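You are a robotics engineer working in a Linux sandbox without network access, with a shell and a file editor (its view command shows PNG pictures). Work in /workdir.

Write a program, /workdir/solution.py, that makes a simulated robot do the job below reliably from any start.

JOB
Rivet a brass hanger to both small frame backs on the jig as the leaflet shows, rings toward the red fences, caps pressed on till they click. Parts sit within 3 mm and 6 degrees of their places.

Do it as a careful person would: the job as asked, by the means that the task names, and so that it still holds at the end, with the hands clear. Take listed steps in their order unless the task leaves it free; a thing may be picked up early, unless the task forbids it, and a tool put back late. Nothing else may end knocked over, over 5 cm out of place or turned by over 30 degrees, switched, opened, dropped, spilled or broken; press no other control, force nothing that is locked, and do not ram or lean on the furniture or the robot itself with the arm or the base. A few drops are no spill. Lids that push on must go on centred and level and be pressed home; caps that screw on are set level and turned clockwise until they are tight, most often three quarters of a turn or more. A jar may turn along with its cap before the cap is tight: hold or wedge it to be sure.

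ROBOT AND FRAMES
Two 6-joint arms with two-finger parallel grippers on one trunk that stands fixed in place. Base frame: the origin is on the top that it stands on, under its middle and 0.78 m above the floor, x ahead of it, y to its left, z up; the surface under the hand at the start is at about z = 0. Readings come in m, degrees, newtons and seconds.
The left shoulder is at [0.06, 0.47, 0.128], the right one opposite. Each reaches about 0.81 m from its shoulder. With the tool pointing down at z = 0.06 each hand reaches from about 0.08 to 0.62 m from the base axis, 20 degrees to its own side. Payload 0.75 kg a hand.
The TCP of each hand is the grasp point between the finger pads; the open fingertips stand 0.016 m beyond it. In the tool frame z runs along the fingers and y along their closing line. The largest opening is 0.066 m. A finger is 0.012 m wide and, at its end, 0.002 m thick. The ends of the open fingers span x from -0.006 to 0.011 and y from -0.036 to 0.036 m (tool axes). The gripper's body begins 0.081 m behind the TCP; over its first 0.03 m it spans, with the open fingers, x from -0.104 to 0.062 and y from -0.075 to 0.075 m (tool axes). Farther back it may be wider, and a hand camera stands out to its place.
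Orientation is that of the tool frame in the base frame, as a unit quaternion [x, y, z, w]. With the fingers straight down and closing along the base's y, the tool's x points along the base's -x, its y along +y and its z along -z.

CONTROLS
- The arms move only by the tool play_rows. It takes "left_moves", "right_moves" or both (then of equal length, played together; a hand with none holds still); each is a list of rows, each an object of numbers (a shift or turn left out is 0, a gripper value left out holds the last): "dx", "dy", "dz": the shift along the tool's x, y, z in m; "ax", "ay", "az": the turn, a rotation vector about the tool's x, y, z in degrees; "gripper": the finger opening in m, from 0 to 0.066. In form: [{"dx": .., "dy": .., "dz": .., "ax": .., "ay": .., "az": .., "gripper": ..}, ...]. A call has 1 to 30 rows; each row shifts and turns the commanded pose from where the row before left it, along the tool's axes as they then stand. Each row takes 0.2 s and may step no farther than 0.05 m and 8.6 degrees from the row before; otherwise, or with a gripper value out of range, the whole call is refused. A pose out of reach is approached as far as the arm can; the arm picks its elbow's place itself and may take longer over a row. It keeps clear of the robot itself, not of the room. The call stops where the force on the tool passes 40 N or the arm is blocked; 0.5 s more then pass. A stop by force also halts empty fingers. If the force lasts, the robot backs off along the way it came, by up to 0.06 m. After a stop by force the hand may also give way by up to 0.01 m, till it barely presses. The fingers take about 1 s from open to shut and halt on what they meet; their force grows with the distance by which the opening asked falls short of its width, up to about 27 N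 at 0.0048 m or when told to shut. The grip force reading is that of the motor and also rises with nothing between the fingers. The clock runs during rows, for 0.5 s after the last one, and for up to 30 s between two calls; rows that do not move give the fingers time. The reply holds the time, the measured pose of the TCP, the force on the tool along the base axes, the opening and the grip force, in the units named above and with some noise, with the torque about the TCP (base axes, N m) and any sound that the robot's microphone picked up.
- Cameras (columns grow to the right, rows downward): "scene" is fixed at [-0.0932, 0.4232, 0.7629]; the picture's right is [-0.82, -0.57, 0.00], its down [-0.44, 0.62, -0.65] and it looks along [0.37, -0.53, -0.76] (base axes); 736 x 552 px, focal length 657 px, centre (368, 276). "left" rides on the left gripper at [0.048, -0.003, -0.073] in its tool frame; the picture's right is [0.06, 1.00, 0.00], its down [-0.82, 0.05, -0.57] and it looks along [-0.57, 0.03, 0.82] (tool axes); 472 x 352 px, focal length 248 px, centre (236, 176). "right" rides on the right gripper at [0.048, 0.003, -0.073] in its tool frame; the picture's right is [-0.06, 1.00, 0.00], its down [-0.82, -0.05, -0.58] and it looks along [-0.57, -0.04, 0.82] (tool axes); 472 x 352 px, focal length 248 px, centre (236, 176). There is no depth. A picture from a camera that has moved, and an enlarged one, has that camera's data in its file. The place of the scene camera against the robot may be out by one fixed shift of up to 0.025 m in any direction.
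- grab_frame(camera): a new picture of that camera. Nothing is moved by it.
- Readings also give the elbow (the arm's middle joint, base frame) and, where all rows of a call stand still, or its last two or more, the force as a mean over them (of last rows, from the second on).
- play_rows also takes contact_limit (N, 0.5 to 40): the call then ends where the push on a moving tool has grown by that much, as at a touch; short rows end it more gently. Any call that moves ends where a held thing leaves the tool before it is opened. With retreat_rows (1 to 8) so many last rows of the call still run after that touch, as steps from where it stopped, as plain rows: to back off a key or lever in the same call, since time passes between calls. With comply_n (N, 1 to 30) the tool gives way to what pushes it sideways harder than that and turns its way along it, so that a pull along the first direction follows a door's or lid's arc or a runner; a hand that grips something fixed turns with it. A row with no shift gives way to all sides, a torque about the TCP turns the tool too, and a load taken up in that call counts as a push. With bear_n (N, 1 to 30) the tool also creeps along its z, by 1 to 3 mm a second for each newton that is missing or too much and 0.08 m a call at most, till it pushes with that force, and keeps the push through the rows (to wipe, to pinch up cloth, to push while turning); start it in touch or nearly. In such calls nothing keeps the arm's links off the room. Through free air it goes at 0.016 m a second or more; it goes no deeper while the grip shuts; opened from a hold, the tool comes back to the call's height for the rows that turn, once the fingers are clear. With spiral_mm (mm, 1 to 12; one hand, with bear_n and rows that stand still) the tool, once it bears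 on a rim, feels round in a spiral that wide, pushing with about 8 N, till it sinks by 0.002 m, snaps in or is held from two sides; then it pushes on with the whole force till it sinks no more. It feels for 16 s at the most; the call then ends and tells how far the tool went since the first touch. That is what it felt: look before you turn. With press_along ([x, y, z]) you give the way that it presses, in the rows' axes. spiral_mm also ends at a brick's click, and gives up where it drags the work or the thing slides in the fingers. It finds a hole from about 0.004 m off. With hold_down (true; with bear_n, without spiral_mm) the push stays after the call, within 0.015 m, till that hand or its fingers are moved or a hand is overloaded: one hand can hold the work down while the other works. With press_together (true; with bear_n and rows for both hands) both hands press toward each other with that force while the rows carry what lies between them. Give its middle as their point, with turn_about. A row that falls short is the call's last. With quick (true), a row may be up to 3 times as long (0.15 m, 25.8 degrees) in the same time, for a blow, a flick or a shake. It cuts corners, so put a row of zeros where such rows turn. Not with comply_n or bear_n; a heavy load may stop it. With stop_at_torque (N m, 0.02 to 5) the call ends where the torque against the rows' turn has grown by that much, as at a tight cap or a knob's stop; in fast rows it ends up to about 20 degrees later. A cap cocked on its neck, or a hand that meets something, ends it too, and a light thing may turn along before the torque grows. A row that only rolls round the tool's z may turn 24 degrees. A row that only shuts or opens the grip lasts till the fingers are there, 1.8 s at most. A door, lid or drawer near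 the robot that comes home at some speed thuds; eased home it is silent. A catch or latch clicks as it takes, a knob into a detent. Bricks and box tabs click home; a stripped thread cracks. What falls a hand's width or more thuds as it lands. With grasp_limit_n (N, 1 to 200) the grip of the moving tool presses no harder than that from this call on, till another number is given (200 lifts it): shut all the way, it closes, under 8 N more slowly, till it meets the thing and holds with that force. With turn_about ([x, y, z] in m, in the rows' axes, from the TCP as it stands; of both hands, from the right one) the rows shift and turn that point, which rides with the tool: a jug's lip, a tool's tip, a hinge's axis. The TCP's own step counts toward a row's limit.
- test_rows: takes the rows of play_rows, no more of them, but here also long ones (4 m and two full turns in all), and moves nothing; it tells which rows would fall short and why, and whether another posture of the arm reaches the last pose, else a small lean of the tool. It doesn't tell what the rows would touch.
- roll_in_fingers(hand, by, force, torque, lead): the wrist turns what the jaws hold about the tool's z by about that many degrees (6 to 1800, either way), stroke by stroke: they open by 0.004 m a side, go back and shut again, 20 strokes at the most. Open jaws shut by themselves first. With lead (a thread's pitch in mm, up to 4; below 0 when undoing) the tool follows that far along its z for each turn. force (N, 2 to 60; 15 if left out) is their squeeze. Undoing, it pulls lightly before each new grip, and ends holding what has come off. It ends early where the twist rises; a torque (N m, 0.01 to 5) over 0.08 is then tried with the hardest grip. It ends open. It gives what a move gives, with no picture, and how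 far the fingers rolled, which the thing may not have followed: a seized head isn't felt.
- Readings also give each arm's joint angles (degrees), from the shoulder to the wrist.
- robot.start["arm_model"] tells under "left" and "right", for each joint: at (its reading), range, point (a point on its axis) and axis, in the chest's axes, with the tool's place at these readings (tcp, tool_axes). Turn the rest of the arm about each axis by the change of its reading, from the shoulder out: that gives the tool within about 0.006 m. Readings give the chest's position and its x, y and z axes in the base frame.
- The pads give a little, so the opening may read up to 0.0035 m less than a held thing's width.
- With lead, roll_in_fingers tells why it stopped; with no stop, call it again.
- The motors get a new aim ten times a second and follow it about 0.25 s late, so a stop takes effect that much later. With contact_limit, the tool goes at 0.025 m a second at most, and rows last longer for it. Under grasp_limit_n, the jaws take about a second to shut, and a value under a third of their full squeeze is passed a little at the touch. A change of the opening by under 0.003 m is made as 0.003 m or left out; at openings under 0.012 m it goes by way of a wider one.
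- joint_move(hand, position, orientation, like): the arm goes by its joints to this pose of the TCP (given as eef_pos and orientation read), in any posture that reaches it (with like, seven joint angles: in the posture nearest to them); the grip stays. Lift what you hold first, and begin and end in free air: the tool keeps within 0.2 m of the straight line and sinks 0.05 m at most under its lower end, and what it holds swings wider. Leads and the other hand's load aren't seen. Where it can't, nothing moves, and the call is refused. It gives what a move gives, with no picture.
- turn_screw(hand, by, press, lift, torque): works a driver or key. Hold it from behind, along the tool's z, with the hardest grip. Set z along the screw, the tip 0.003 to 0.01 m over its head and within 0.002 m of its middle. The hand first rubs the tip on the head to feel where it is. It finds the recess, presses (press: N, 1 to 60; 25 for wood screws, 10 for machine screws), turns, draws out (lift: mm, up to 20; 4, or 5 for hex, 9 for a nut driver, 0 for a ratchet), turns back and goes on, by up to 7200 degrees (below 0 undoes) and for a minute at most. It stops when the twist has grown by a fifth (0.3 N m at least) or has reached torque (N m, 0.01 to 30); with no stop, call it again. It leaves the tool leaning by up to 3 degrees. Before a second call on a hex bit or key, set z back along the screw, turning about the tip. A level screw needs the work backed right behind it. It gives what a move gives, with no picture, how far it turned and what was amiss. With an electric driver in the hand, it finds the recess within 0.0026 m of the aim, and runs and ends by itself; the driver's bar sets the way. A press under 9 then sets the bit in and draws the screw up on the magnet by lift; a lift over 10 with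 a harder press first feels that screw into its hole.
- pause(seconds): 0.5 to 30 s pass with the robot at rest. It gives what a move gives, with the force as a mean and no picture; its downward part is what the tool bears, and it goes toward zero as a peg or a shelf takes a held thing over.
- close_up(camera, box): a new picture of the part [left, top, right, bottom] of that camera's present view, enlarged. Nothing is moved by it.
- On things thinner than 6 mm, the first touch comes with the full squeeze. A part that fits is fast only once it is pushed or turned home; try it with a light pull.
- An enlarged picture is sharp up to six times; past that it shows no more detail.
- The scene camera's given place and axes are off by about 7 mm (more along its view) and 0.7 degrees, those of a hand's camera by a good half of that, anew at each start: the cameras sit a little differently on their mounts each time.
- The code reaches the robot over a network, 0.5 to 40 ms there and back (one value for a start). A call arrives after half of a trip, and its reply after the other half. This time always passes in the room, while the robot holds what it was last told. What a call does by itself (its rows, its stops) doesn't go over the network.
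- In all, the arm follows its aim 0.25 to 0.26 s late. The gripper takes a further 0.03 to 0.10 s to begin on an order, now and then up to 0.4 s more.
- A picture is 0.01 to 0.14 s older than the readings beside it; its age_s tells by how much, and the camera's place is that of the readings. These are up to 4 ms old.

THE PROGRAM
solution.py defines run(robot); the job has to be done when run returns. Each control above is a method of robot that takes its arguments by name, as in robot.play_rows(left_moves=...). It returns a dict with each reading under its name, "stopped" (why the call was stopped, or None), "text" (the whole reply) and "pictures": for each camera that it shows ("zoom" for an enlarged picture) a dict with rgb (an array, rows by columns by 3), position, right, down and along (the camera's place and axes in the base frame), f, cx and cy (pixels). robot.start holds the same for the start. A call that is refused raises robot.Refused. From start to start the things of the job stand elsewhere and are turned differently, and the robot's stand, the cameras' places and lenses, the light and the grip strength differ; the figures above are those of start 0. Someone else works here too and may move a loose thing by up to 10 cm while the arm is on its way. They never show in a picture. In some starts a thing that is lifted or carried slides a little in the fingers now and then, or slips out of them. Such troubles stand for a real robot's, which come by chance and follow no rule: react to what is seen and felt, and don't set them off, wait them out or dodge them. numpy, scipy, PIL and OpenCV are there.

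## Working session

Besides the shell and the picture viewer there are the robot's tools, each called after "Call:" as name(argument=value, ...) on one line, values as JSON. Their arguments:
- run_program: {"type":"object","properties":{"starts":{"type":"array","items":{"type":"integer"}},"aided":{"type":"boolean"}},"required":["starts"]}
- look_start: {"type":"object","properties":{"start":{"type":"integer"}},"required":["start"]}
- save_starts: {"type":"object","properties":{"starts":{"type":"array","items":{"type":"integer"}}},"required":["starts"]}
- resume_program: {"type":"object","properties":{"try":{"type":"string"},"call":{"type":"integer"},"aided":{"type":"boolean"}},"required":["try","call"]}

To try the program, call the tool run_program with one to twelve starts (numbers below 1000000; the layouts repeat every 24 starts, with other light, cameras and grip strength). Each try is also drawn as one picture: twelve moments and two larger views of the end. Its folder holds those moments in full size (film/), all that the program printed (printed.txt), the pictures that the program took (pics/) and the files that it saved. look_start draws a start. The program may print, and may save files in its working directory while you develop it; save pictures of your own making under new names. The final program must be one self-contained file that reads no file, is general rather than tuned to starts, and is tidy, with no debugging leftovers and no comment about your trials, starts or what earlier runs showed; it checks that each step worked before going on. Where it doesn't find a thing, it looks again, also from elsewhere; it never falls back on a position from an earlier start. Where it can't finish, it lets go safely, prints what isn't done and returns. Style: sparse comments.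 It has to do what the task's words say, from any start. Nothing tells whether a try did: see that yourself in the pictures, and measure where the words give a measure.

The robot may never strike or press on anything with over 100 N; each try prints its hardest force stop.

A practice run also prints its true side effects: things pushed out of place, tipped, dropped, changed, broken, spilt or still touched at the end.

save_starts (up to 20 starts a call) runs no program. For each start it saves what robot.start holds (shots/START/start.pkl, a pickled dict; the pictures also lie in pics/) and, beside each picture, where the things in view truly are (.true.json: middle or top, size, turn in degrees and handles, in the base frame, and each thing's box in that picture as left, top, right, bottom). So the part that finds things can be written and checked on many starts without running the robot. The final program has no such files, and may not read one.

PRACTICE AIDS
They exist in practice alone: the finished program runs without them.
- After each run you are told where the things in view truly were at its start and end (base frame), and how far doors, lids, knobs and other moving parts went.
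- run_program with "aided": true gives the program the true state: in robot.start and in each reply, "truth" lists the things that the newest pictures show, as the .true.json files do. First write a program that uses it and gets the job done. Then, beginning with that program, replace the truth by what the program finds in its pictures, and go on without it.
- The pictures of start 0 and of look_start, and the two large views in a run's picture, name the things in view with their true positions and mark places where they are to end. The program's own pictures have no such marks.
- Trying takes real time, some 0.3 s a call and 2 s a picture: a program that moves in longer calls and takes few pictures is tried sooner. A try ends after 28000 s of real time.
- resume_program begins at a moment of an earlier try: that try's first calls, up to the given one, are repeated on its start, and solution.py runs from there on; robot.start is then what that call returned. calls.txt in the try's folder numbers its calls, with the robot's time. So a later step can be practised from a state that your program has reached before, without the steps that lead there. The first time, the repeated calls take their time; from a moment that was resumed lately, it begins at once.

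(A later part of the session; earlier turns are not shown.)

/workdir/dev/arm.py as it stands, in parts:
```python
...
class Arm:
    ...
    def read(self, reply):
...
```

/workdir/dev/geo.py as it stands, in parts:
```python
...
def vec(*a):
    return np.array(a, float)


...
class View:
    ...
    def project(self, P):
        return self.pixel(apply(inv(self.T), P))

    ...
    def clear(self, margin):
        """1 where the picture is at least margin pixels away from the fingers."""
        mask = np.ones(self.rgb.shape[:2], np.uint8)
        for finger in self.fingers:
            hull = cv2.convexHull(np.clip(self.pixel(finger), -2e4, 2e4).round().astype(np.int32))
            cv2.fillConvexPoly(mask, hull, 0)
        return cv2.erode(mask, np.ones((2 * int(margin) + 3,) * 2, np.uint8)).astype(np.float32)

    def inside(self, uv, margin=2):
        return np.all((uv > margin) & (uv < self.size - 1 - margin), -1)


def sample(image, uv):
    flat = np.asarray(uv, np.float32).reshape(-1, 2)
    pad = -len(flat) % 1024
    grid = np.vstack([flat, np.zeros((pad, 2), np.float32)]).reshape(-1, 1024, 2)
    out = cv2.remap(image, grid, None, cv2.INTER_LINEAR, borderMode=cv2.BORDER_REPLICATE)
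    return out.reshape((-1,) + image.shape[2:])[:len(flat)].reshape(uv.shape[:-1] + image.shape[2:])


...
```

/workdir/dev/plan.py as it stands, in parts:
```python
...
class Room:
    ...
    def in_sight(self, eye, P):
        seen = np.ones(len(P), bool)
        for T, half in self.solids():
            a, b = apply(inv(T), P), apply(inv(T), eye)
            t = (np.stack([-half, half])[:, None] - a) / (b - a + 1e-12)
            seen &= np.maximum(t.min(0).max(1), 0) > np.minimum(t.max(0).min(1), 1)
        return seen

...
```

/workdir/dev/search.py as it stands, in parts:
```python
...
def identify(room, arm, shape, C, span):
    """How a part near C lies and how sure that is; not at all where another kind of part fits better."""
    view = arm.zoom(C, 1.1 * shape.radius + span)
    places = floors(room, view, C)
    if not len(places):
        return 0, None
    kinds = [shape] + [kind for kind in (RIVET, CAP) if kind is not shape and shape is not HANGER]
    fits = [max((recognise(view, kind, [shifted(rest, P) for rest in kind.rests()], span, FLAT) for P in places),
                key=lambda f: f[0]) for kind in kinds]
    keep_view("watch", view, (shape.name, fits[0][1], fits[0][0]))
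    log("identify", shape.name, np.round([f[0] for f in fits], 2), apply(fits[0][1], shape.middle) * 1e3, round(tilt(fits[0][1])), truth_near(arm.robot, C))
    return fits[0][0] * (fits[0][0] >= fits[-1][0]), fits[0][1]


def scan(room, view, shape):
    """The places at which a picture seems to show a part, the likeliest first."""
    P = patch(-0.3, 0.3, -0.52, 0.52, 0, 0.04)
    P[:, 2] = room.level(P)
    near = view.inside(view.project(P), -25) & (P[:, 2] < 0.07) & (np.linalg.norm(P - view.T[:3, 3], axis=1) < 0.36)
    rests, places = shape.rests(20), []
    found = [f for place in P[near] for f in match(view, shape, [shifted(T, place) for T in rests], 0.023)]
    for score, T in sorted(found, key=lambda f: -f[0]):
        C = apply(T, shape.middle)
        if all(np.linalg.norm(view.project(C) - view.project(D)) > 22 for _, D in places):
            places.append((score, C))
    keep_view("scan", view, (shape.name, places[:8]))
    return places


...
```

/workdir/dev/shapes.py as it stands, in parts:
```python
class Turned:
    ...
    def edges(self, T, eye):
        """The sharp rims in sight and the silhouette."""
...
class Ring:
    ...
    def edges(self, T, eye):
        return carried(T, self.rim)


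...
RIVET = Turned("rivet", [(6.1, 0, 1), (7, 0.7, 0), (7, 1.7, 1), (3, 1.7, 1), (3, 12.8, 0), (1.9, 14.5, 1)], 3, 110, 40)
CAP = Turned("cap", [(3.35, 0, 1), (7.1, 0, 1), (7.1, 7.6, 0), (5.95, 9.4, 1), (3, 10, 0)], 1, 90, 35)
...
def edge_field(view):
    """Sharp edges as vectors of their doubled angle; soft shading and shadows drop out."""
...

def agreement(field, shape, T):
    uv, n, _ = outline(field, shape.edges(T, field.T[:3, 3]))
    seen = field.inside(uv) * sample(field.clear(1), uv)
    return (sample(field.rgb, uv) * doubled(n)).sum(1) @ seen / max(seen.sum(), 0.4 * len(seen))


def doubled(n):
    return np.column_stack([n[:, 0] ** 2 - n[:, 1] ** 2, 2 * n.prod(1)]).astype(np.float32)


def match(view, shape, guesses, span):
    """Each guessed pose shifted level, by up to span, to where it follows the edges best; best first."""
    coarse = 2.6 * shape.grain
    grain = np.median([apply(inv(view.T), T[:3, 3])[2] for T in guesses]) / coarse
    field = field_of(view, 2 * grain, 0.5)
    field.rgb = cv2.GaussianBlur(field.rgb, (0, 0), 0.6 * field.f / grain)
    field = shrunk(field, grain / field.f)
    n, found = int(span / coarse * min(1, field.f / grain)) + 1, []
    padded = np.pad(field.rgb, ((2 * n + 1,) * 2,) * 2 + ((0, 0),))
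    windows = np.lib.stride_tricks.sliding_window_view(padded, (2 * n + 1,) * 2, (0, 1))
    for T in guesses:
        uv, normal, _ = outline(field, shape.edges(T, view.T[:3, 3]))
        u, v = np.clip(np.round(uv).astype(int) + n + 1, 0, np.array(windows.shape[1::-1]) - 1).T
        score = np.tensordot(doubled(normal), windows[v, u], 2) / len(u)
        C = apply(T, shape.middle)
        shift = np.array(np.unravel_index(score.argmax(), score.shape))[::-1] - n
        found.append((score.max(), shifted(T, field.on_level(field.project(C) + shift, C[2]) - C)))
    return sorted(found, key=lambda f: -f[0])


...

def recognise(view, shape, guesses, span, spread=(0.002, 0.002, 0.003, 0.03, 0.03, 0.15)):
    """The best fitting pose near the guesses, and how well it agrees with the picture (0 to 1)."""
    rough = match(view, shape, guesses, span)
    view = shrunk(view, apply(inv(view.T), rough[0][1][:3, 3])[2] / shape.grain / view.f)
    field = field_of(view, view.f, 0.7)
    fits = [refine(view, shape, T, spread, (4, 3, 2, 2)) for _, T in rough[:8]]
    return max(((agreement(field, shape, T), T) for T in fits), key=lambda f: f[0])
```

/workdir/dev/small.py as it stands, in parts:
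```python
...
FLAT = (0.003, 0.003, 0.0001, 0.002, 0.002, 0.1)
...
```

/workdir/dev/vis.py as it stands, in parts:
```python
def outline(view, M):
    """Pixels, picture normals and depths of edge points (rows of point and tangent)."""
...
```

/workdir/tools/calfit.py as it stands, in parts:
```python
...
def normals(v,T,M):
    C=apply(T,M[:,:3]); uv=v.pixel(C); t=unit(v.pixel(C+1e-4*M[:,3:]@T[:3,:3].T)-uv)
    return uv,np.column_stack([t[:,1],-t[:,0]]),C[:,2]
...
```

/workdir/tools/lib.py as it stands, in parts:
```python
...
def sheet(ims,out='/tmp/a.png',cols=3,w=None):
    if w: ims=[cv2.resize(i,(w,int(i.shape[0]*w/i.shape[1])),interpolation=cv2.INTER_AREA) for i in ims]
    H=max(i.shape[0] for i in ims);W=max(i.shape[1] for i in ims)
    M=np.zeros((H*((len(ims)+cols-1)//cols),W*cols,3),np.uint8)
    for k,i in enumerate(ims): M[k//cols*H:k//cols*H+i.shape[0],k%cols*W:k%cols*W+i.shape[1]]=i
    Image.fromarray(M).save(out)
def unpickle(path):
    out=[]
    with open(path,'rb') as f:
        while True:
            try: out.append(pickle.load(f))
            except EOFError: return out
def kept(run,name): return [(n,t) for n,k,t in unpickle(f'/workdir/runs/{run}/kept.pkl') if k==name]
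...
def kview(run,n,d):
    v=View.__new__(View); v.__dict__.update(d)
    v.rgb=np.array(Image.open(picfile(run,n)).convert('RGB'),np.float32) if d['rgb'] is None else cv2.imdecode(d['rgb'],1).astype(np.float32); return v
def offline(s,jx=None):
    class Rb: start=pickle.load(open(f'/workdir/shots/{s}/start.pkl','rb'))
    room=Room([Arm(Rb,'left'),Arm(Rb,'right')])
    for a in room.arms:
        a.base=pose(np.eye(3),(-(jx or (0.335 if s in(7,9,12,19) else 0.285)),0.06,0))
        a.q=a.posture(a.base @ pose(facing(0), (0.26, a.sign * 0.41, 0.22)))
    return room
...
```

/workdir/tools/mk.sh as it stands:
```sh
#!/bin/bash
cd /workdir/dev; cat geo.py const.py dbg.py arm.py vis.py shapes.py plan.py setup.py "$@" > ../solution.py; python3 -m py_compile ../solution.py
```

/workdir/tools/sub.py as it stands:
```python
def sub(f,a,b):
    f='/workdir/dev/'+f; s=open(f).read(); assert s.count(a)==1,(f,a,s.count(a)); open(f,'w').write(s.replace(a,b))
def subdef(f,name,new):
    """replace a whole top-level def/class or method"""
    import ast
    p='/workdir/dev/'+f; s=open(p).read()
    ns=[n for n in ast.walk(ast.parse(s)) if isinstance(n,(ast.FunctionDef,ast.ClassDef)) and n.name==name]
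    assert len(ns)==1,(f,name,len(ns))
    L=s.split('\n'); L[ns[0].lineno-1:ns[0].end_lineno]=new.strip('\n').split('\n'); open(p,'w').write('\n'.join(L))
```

```bash
cd /workdir; python3 - <<'E'
exec(open('/workdir/tools/sub.py').read())
subdef('shapes.py','agreement','''
def weights(normals):
    """Edge directions as doubled angles: plain, and times either part of themselves, which shows a one-sided match."""
    d = np.column_stack([normals[:, 0] ** 2 - normals[:, 1] ** 2, 2 * normals.prod(1)]).astype(np.float32)
    return np.stack([d, d * d[:, :1], d * d[:, 1:]])


def agreement(field, shape, T, wary):
    uv, n, _ = outline(field, shape.edges(T, field.T[:3, 3]))
    seen = field.inside(uv) * sample(field.clear(1), uv)
    total, *lopsided = (sample(field.rgb, uv) * weights(n)).sum(2) @ seen / max(seen.sum(), 0.4 * len(seen))
    return total - wary * np.hypot(*lopsided)
''')
sub('shapes.py','''def doubled(n):
    return np.column_stack([n[:, 0] ** 2 - n[:, 1] ** 2, 2 * n.prod(1)]).astype(np.float32)


''','')
sub('shapes.py','def match(view, shape, guesses, span):','def match(view, shape, guesses, span, wary):')
sub('shapes.py','''        score = np.tensordot(doubled(normal), windows[v, u], 2) / len(u)
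''','''        total, *lopsided = np.tensordot(weights(normal), windows[v, u], 2) / len(u)
        score = total - wary * np.hypot(*lopsided)
''')
sub('shapes.py','''def recognise(view, shape, guesses, span, spread=(0.002, 0.002, 0.003, 0.03, 0.03, 0.15)):
    """The best fitting pose near the guesses, and how well it agrees with the picture (0 to 1)."""
    rough = match(view, shape, guesses, span)''','''def recognise(view, shape, guesses, span, spread, wary=0):
    """How well the best pose near the guesses fits (0 to 1), and that pose; wary discounts mere straight lines."""
    rough = match(view, shape, guesses, span, wary)''')
sub('shapes.py','agreement(field, shape, T), T)','agreement(field, shape, T, wary), T)')
sub('search.py','for T in rests], 0.023)]','for T in rests], 0.023, 1)]')
sub('search.py','span, FLAT) for P in places)','span, FLAT, 1) for P in places)')
E
cat > /tmp/t26.py <<'E'
import os,re,glob,time; os.environ['MODS']='geo const arm vis shapes plan small backs search'
exec(open('/workdir/tools/lib.py').read())
room=offline(0); F=[]
for s in sys.argv[1:]:
    run=f'021_start{s}'; R=unpickle(f'/workdir/runs/{run}/record.pkl'); jig=vec(0.285,-0.06,0)
    allt={(o['name'],tuple(o['centre'])):o for r in R[1:] for o in r[2].get('truth') or []}
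    for n,(d,e) in kept(run,'scan'):
        v=kview(run,n,d); sh=CAP if e[0]=='cap' else RIVET
        tr=[np.array(o['centre'])-jig for o in allt.values() if o['name']==('rivet cap' if sh is CAP else 'press rivet')]
        tr=[P for P in tr if v.inside(v.project(P),8) and sample(v.clear(5),v.project(P)[None])[0]>.5 and room.in_sight(v.T[:3,3],P[None])[0] and np.linalg.norm(P-v.T[:3,3])<0.34]
        if not tr: continue
        t=time.time(); pl=scan(room,v,sh)
        for P in tr:
            k=[i for i,(sc,C) in enumerate(pl) if np.linalg.norm(v.project(C)-v.project(P))<14]
            print(s,n,sh.name,(P*1e3).round(),'rank',k[:1],[round(float(pl[i][0]),2) for i in k[:1]],'top',np.array([p[0] for p in pl[:4]]),round(time.time()-t,1))
E
python3 /tmp/t26.py 1 3 4 6 > /tmp/o1 & python3 /tmp/t26.py 11 15 17 20 > /tmp/o2; wait; cat /tmp/o1 /tmp/o2
```

```text
1 66 rivet [-123. -255.   19.] rank [0] [0.62] top [0.62 0.23 0.21 0.2 ] 7.8
1 91 rivet [ 54. 373.   7.] rank [0] [0.56] top [0.56 0.26 0.21 0.19] 6.4
1 98 cap [  85. -271.   17.] rank [0] [0.41] top [0.41 0.22 0.21 0.19] 7.4
1 105 cap [157. 285.  -2.] rank [0] [0.6] top [0.6  0.24 0.22 0.19] 6.4
1 105 cap [157. 285.  -2.] rank [0] [0.45] top [0.45 0.31 0.24 0.22] 6.7
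3 66 rivet [ -77. -358.    7.] rank [0] [0.59] top [0.59 0.26 0.26 0.23] 6.8
3 73 rivet [-109.  278.   19.] rank [0] [0.64] top [0.64 0.33 0.28 0.24] 6.8
3 80 cap [ 118. -213.   17.] rank [0] [0.45] top [0.45 0.23 0.23 0.22] 6.6
3 87 cap [169. 184.   0.] rank [0] [0.24] top [0.24 0.19 0.18 0.18] 7.9
3 99 cap [169. 184.   0.] rank [0] [0.38] top [0.38 0.23 0.21 0.19] 5.8
3 99 cap [169. 184.   0.] rank [0] [0.37] top [0.37 0.25 0.24 0.23] 7.2
3 132 cap [169. 184.   0.] rank [0] [0.33] top [0.33 0.21 0.21 0.2 ] 6.3
3 140 cap [169. 184.   0.] rank [0] [0.3] top [0.3  0.25 0.22 0.21] 7.5
4 99 rivet [ -12. -401.    7.] rank [0] [0.37] top [0.37 0.23 0.21 0.18] 6.3
4 113 rivet [-136.  305.   19.] rank [0] [0.61] top [0.61 0.3  0.3  0.25] 5.8
4 120 cap [ 127. -193.   17.] rank [0] [0.36] top [0.36 0.21 0.21 0.19] 4.9
4 138 cap [131.  31.  17.] rank [0] [0.37] top [0.37 0.26 0.23 0.19] 5.6
6 66 rivet [ -54. -274.   19.] rank [0] [0.61] top [0.61 0.3  0.26 0.16] 7.0
6 85 rivet [ -2. 360.   5.] rank [0] [0.24] top [0.24 0.22 0.22 0.16] 5.9
6 94 cap [ 116. -239.   17.] rank [0] [0.45] top [0.45 0.21 0.21 0.21] 3.1
6 104 cap [105. 203.  17.] rank [0] [0.24] top [0.24 0.2  0.2  0.18] 2.1
6 112 cap [105. 203.  17.] rank [0] [0.42] top [0.42 0.25 0.23 0.21] 2.3
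11 66 rivet [ -99. -209.   19.] rank [0] [0.36] top [0.36 0.23 0.22 0.2 ] 7.8
11 76 rivet [-131.  377.    5.] rank [0] [0.44] top [0.44 0.35 0.3  0.24] 6.2
11 93 cap [155. 323.  -2.] rank [0] [0.64] top [0.64 0.25 0.19 0.18] 7.2
15 76 rivet [ -29. -141.   19.] rank [12] [0.12] top [0.37 0.27 0.17 0.16] 7.3
15 99 rivet [-115.  279.   19.] rank [0] [0.63] top [0.63 0.36 0.32 0.26] 6.2
15 106 cap [ 131. -307.   17.] rank [0] [0.41] top [0.41 0.23 0.22 0.22] 6.6
15 116 cap [ 65. 287.  17.] rank [0] [0.47] top [0.47 0.21 0.2  0.19] 7.9
15 116 cap [ 65. 287.  17.] rank [0] [0.34] top [0.34 0.22 0.21 0.21] 7.9
17 66 rivet [-112. -271.   19.] rank [0] [0.61] top [0.61 0.29 0.27 0.19] 7.3
17 83 rivet [-167.  120.    5.] rank [4] [0.13] top [0.23 0.21 0.16 0.16] 6.7
17 102 rivet [-167.  120.    5.] rank [4] [0.16] top [0.18 0.18 0.17 0.16] 8.0
17 133 rivet [-167.  120.    5.] rank [0] [0.23] top [0.23 0.18 0.18 0.17] 6.2
17 141 cap [  94. -267.   17.] rank [0] [0.47] top [0.47 0.2  0.2  0.19] 5.9
17 157 cap [ 72. 143.  17.] rank [3] [0.19] top [0.27 0.23 0.21 0.19] 6.1
17 178 cap [ 72. 143.  17.] rank [0] [0.63] top [0.63 0.26 0.2  0.17] 8.2
20 74 rivet [  34. -357.    7.] rank [0] [0.5] top [0.5  0.27 0.22 0.18] 7.1
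20 81 rivet [-126.  296.   19.] rank [0] [0.54] top [0.54 0.32 0.3  0.23] 6.8
20 96 cap [ 71. 368.   0.] rank [4] [0.16] top [0.22 0.21 0.18 0.17] 7.5
```

```bash
cd /workdir; cat > /tmp/t27.py <<'E'
import os,re,glob,time; os.environ['MODS']='geo const arm vis shapes plan small backs search'
exec(open('/workdir/tools/lib.py').read())
ims=[];fs=[]
for s,n,P in ((17,83,(-167,120,5)),(17,102,(-167,120,5)),(17,133,(-167,120,5)),(6,85,(-2,360,5)),(4,99,(-12,-401,7)),(15,76,(-29,-141,19)),(17,157,(72,143,17)),(20,96,(71,368,0))):
    run=f'021_start{s}'; P=np.array(P)/1e3
    for m,(d,e) in kept(run,'scan'):
        v=kview(run,m,d)
        if m==n and v.inside(v.project(P),8):
            u=np.clip(v.project(P).astype(int),40,v.size.astype(int)-40); c=lambda im:cv2.resize(im[u[1]-40:u[1]+40,u[0]-40:u[0]+40],(220,220),interpolation=cv2.INTER_CUBIC)
            ims.append(c(v.rgb.astype(np.uint8))); f=np.linalg.norm(edge_field(v),axis=2); fs.append(c(np.dstack([f*255]*3).astype(np.uint8))); break
sheet(ims+fs,cols=8)
E
python3 /tmp/t27.py
```

```text
(no output)
```

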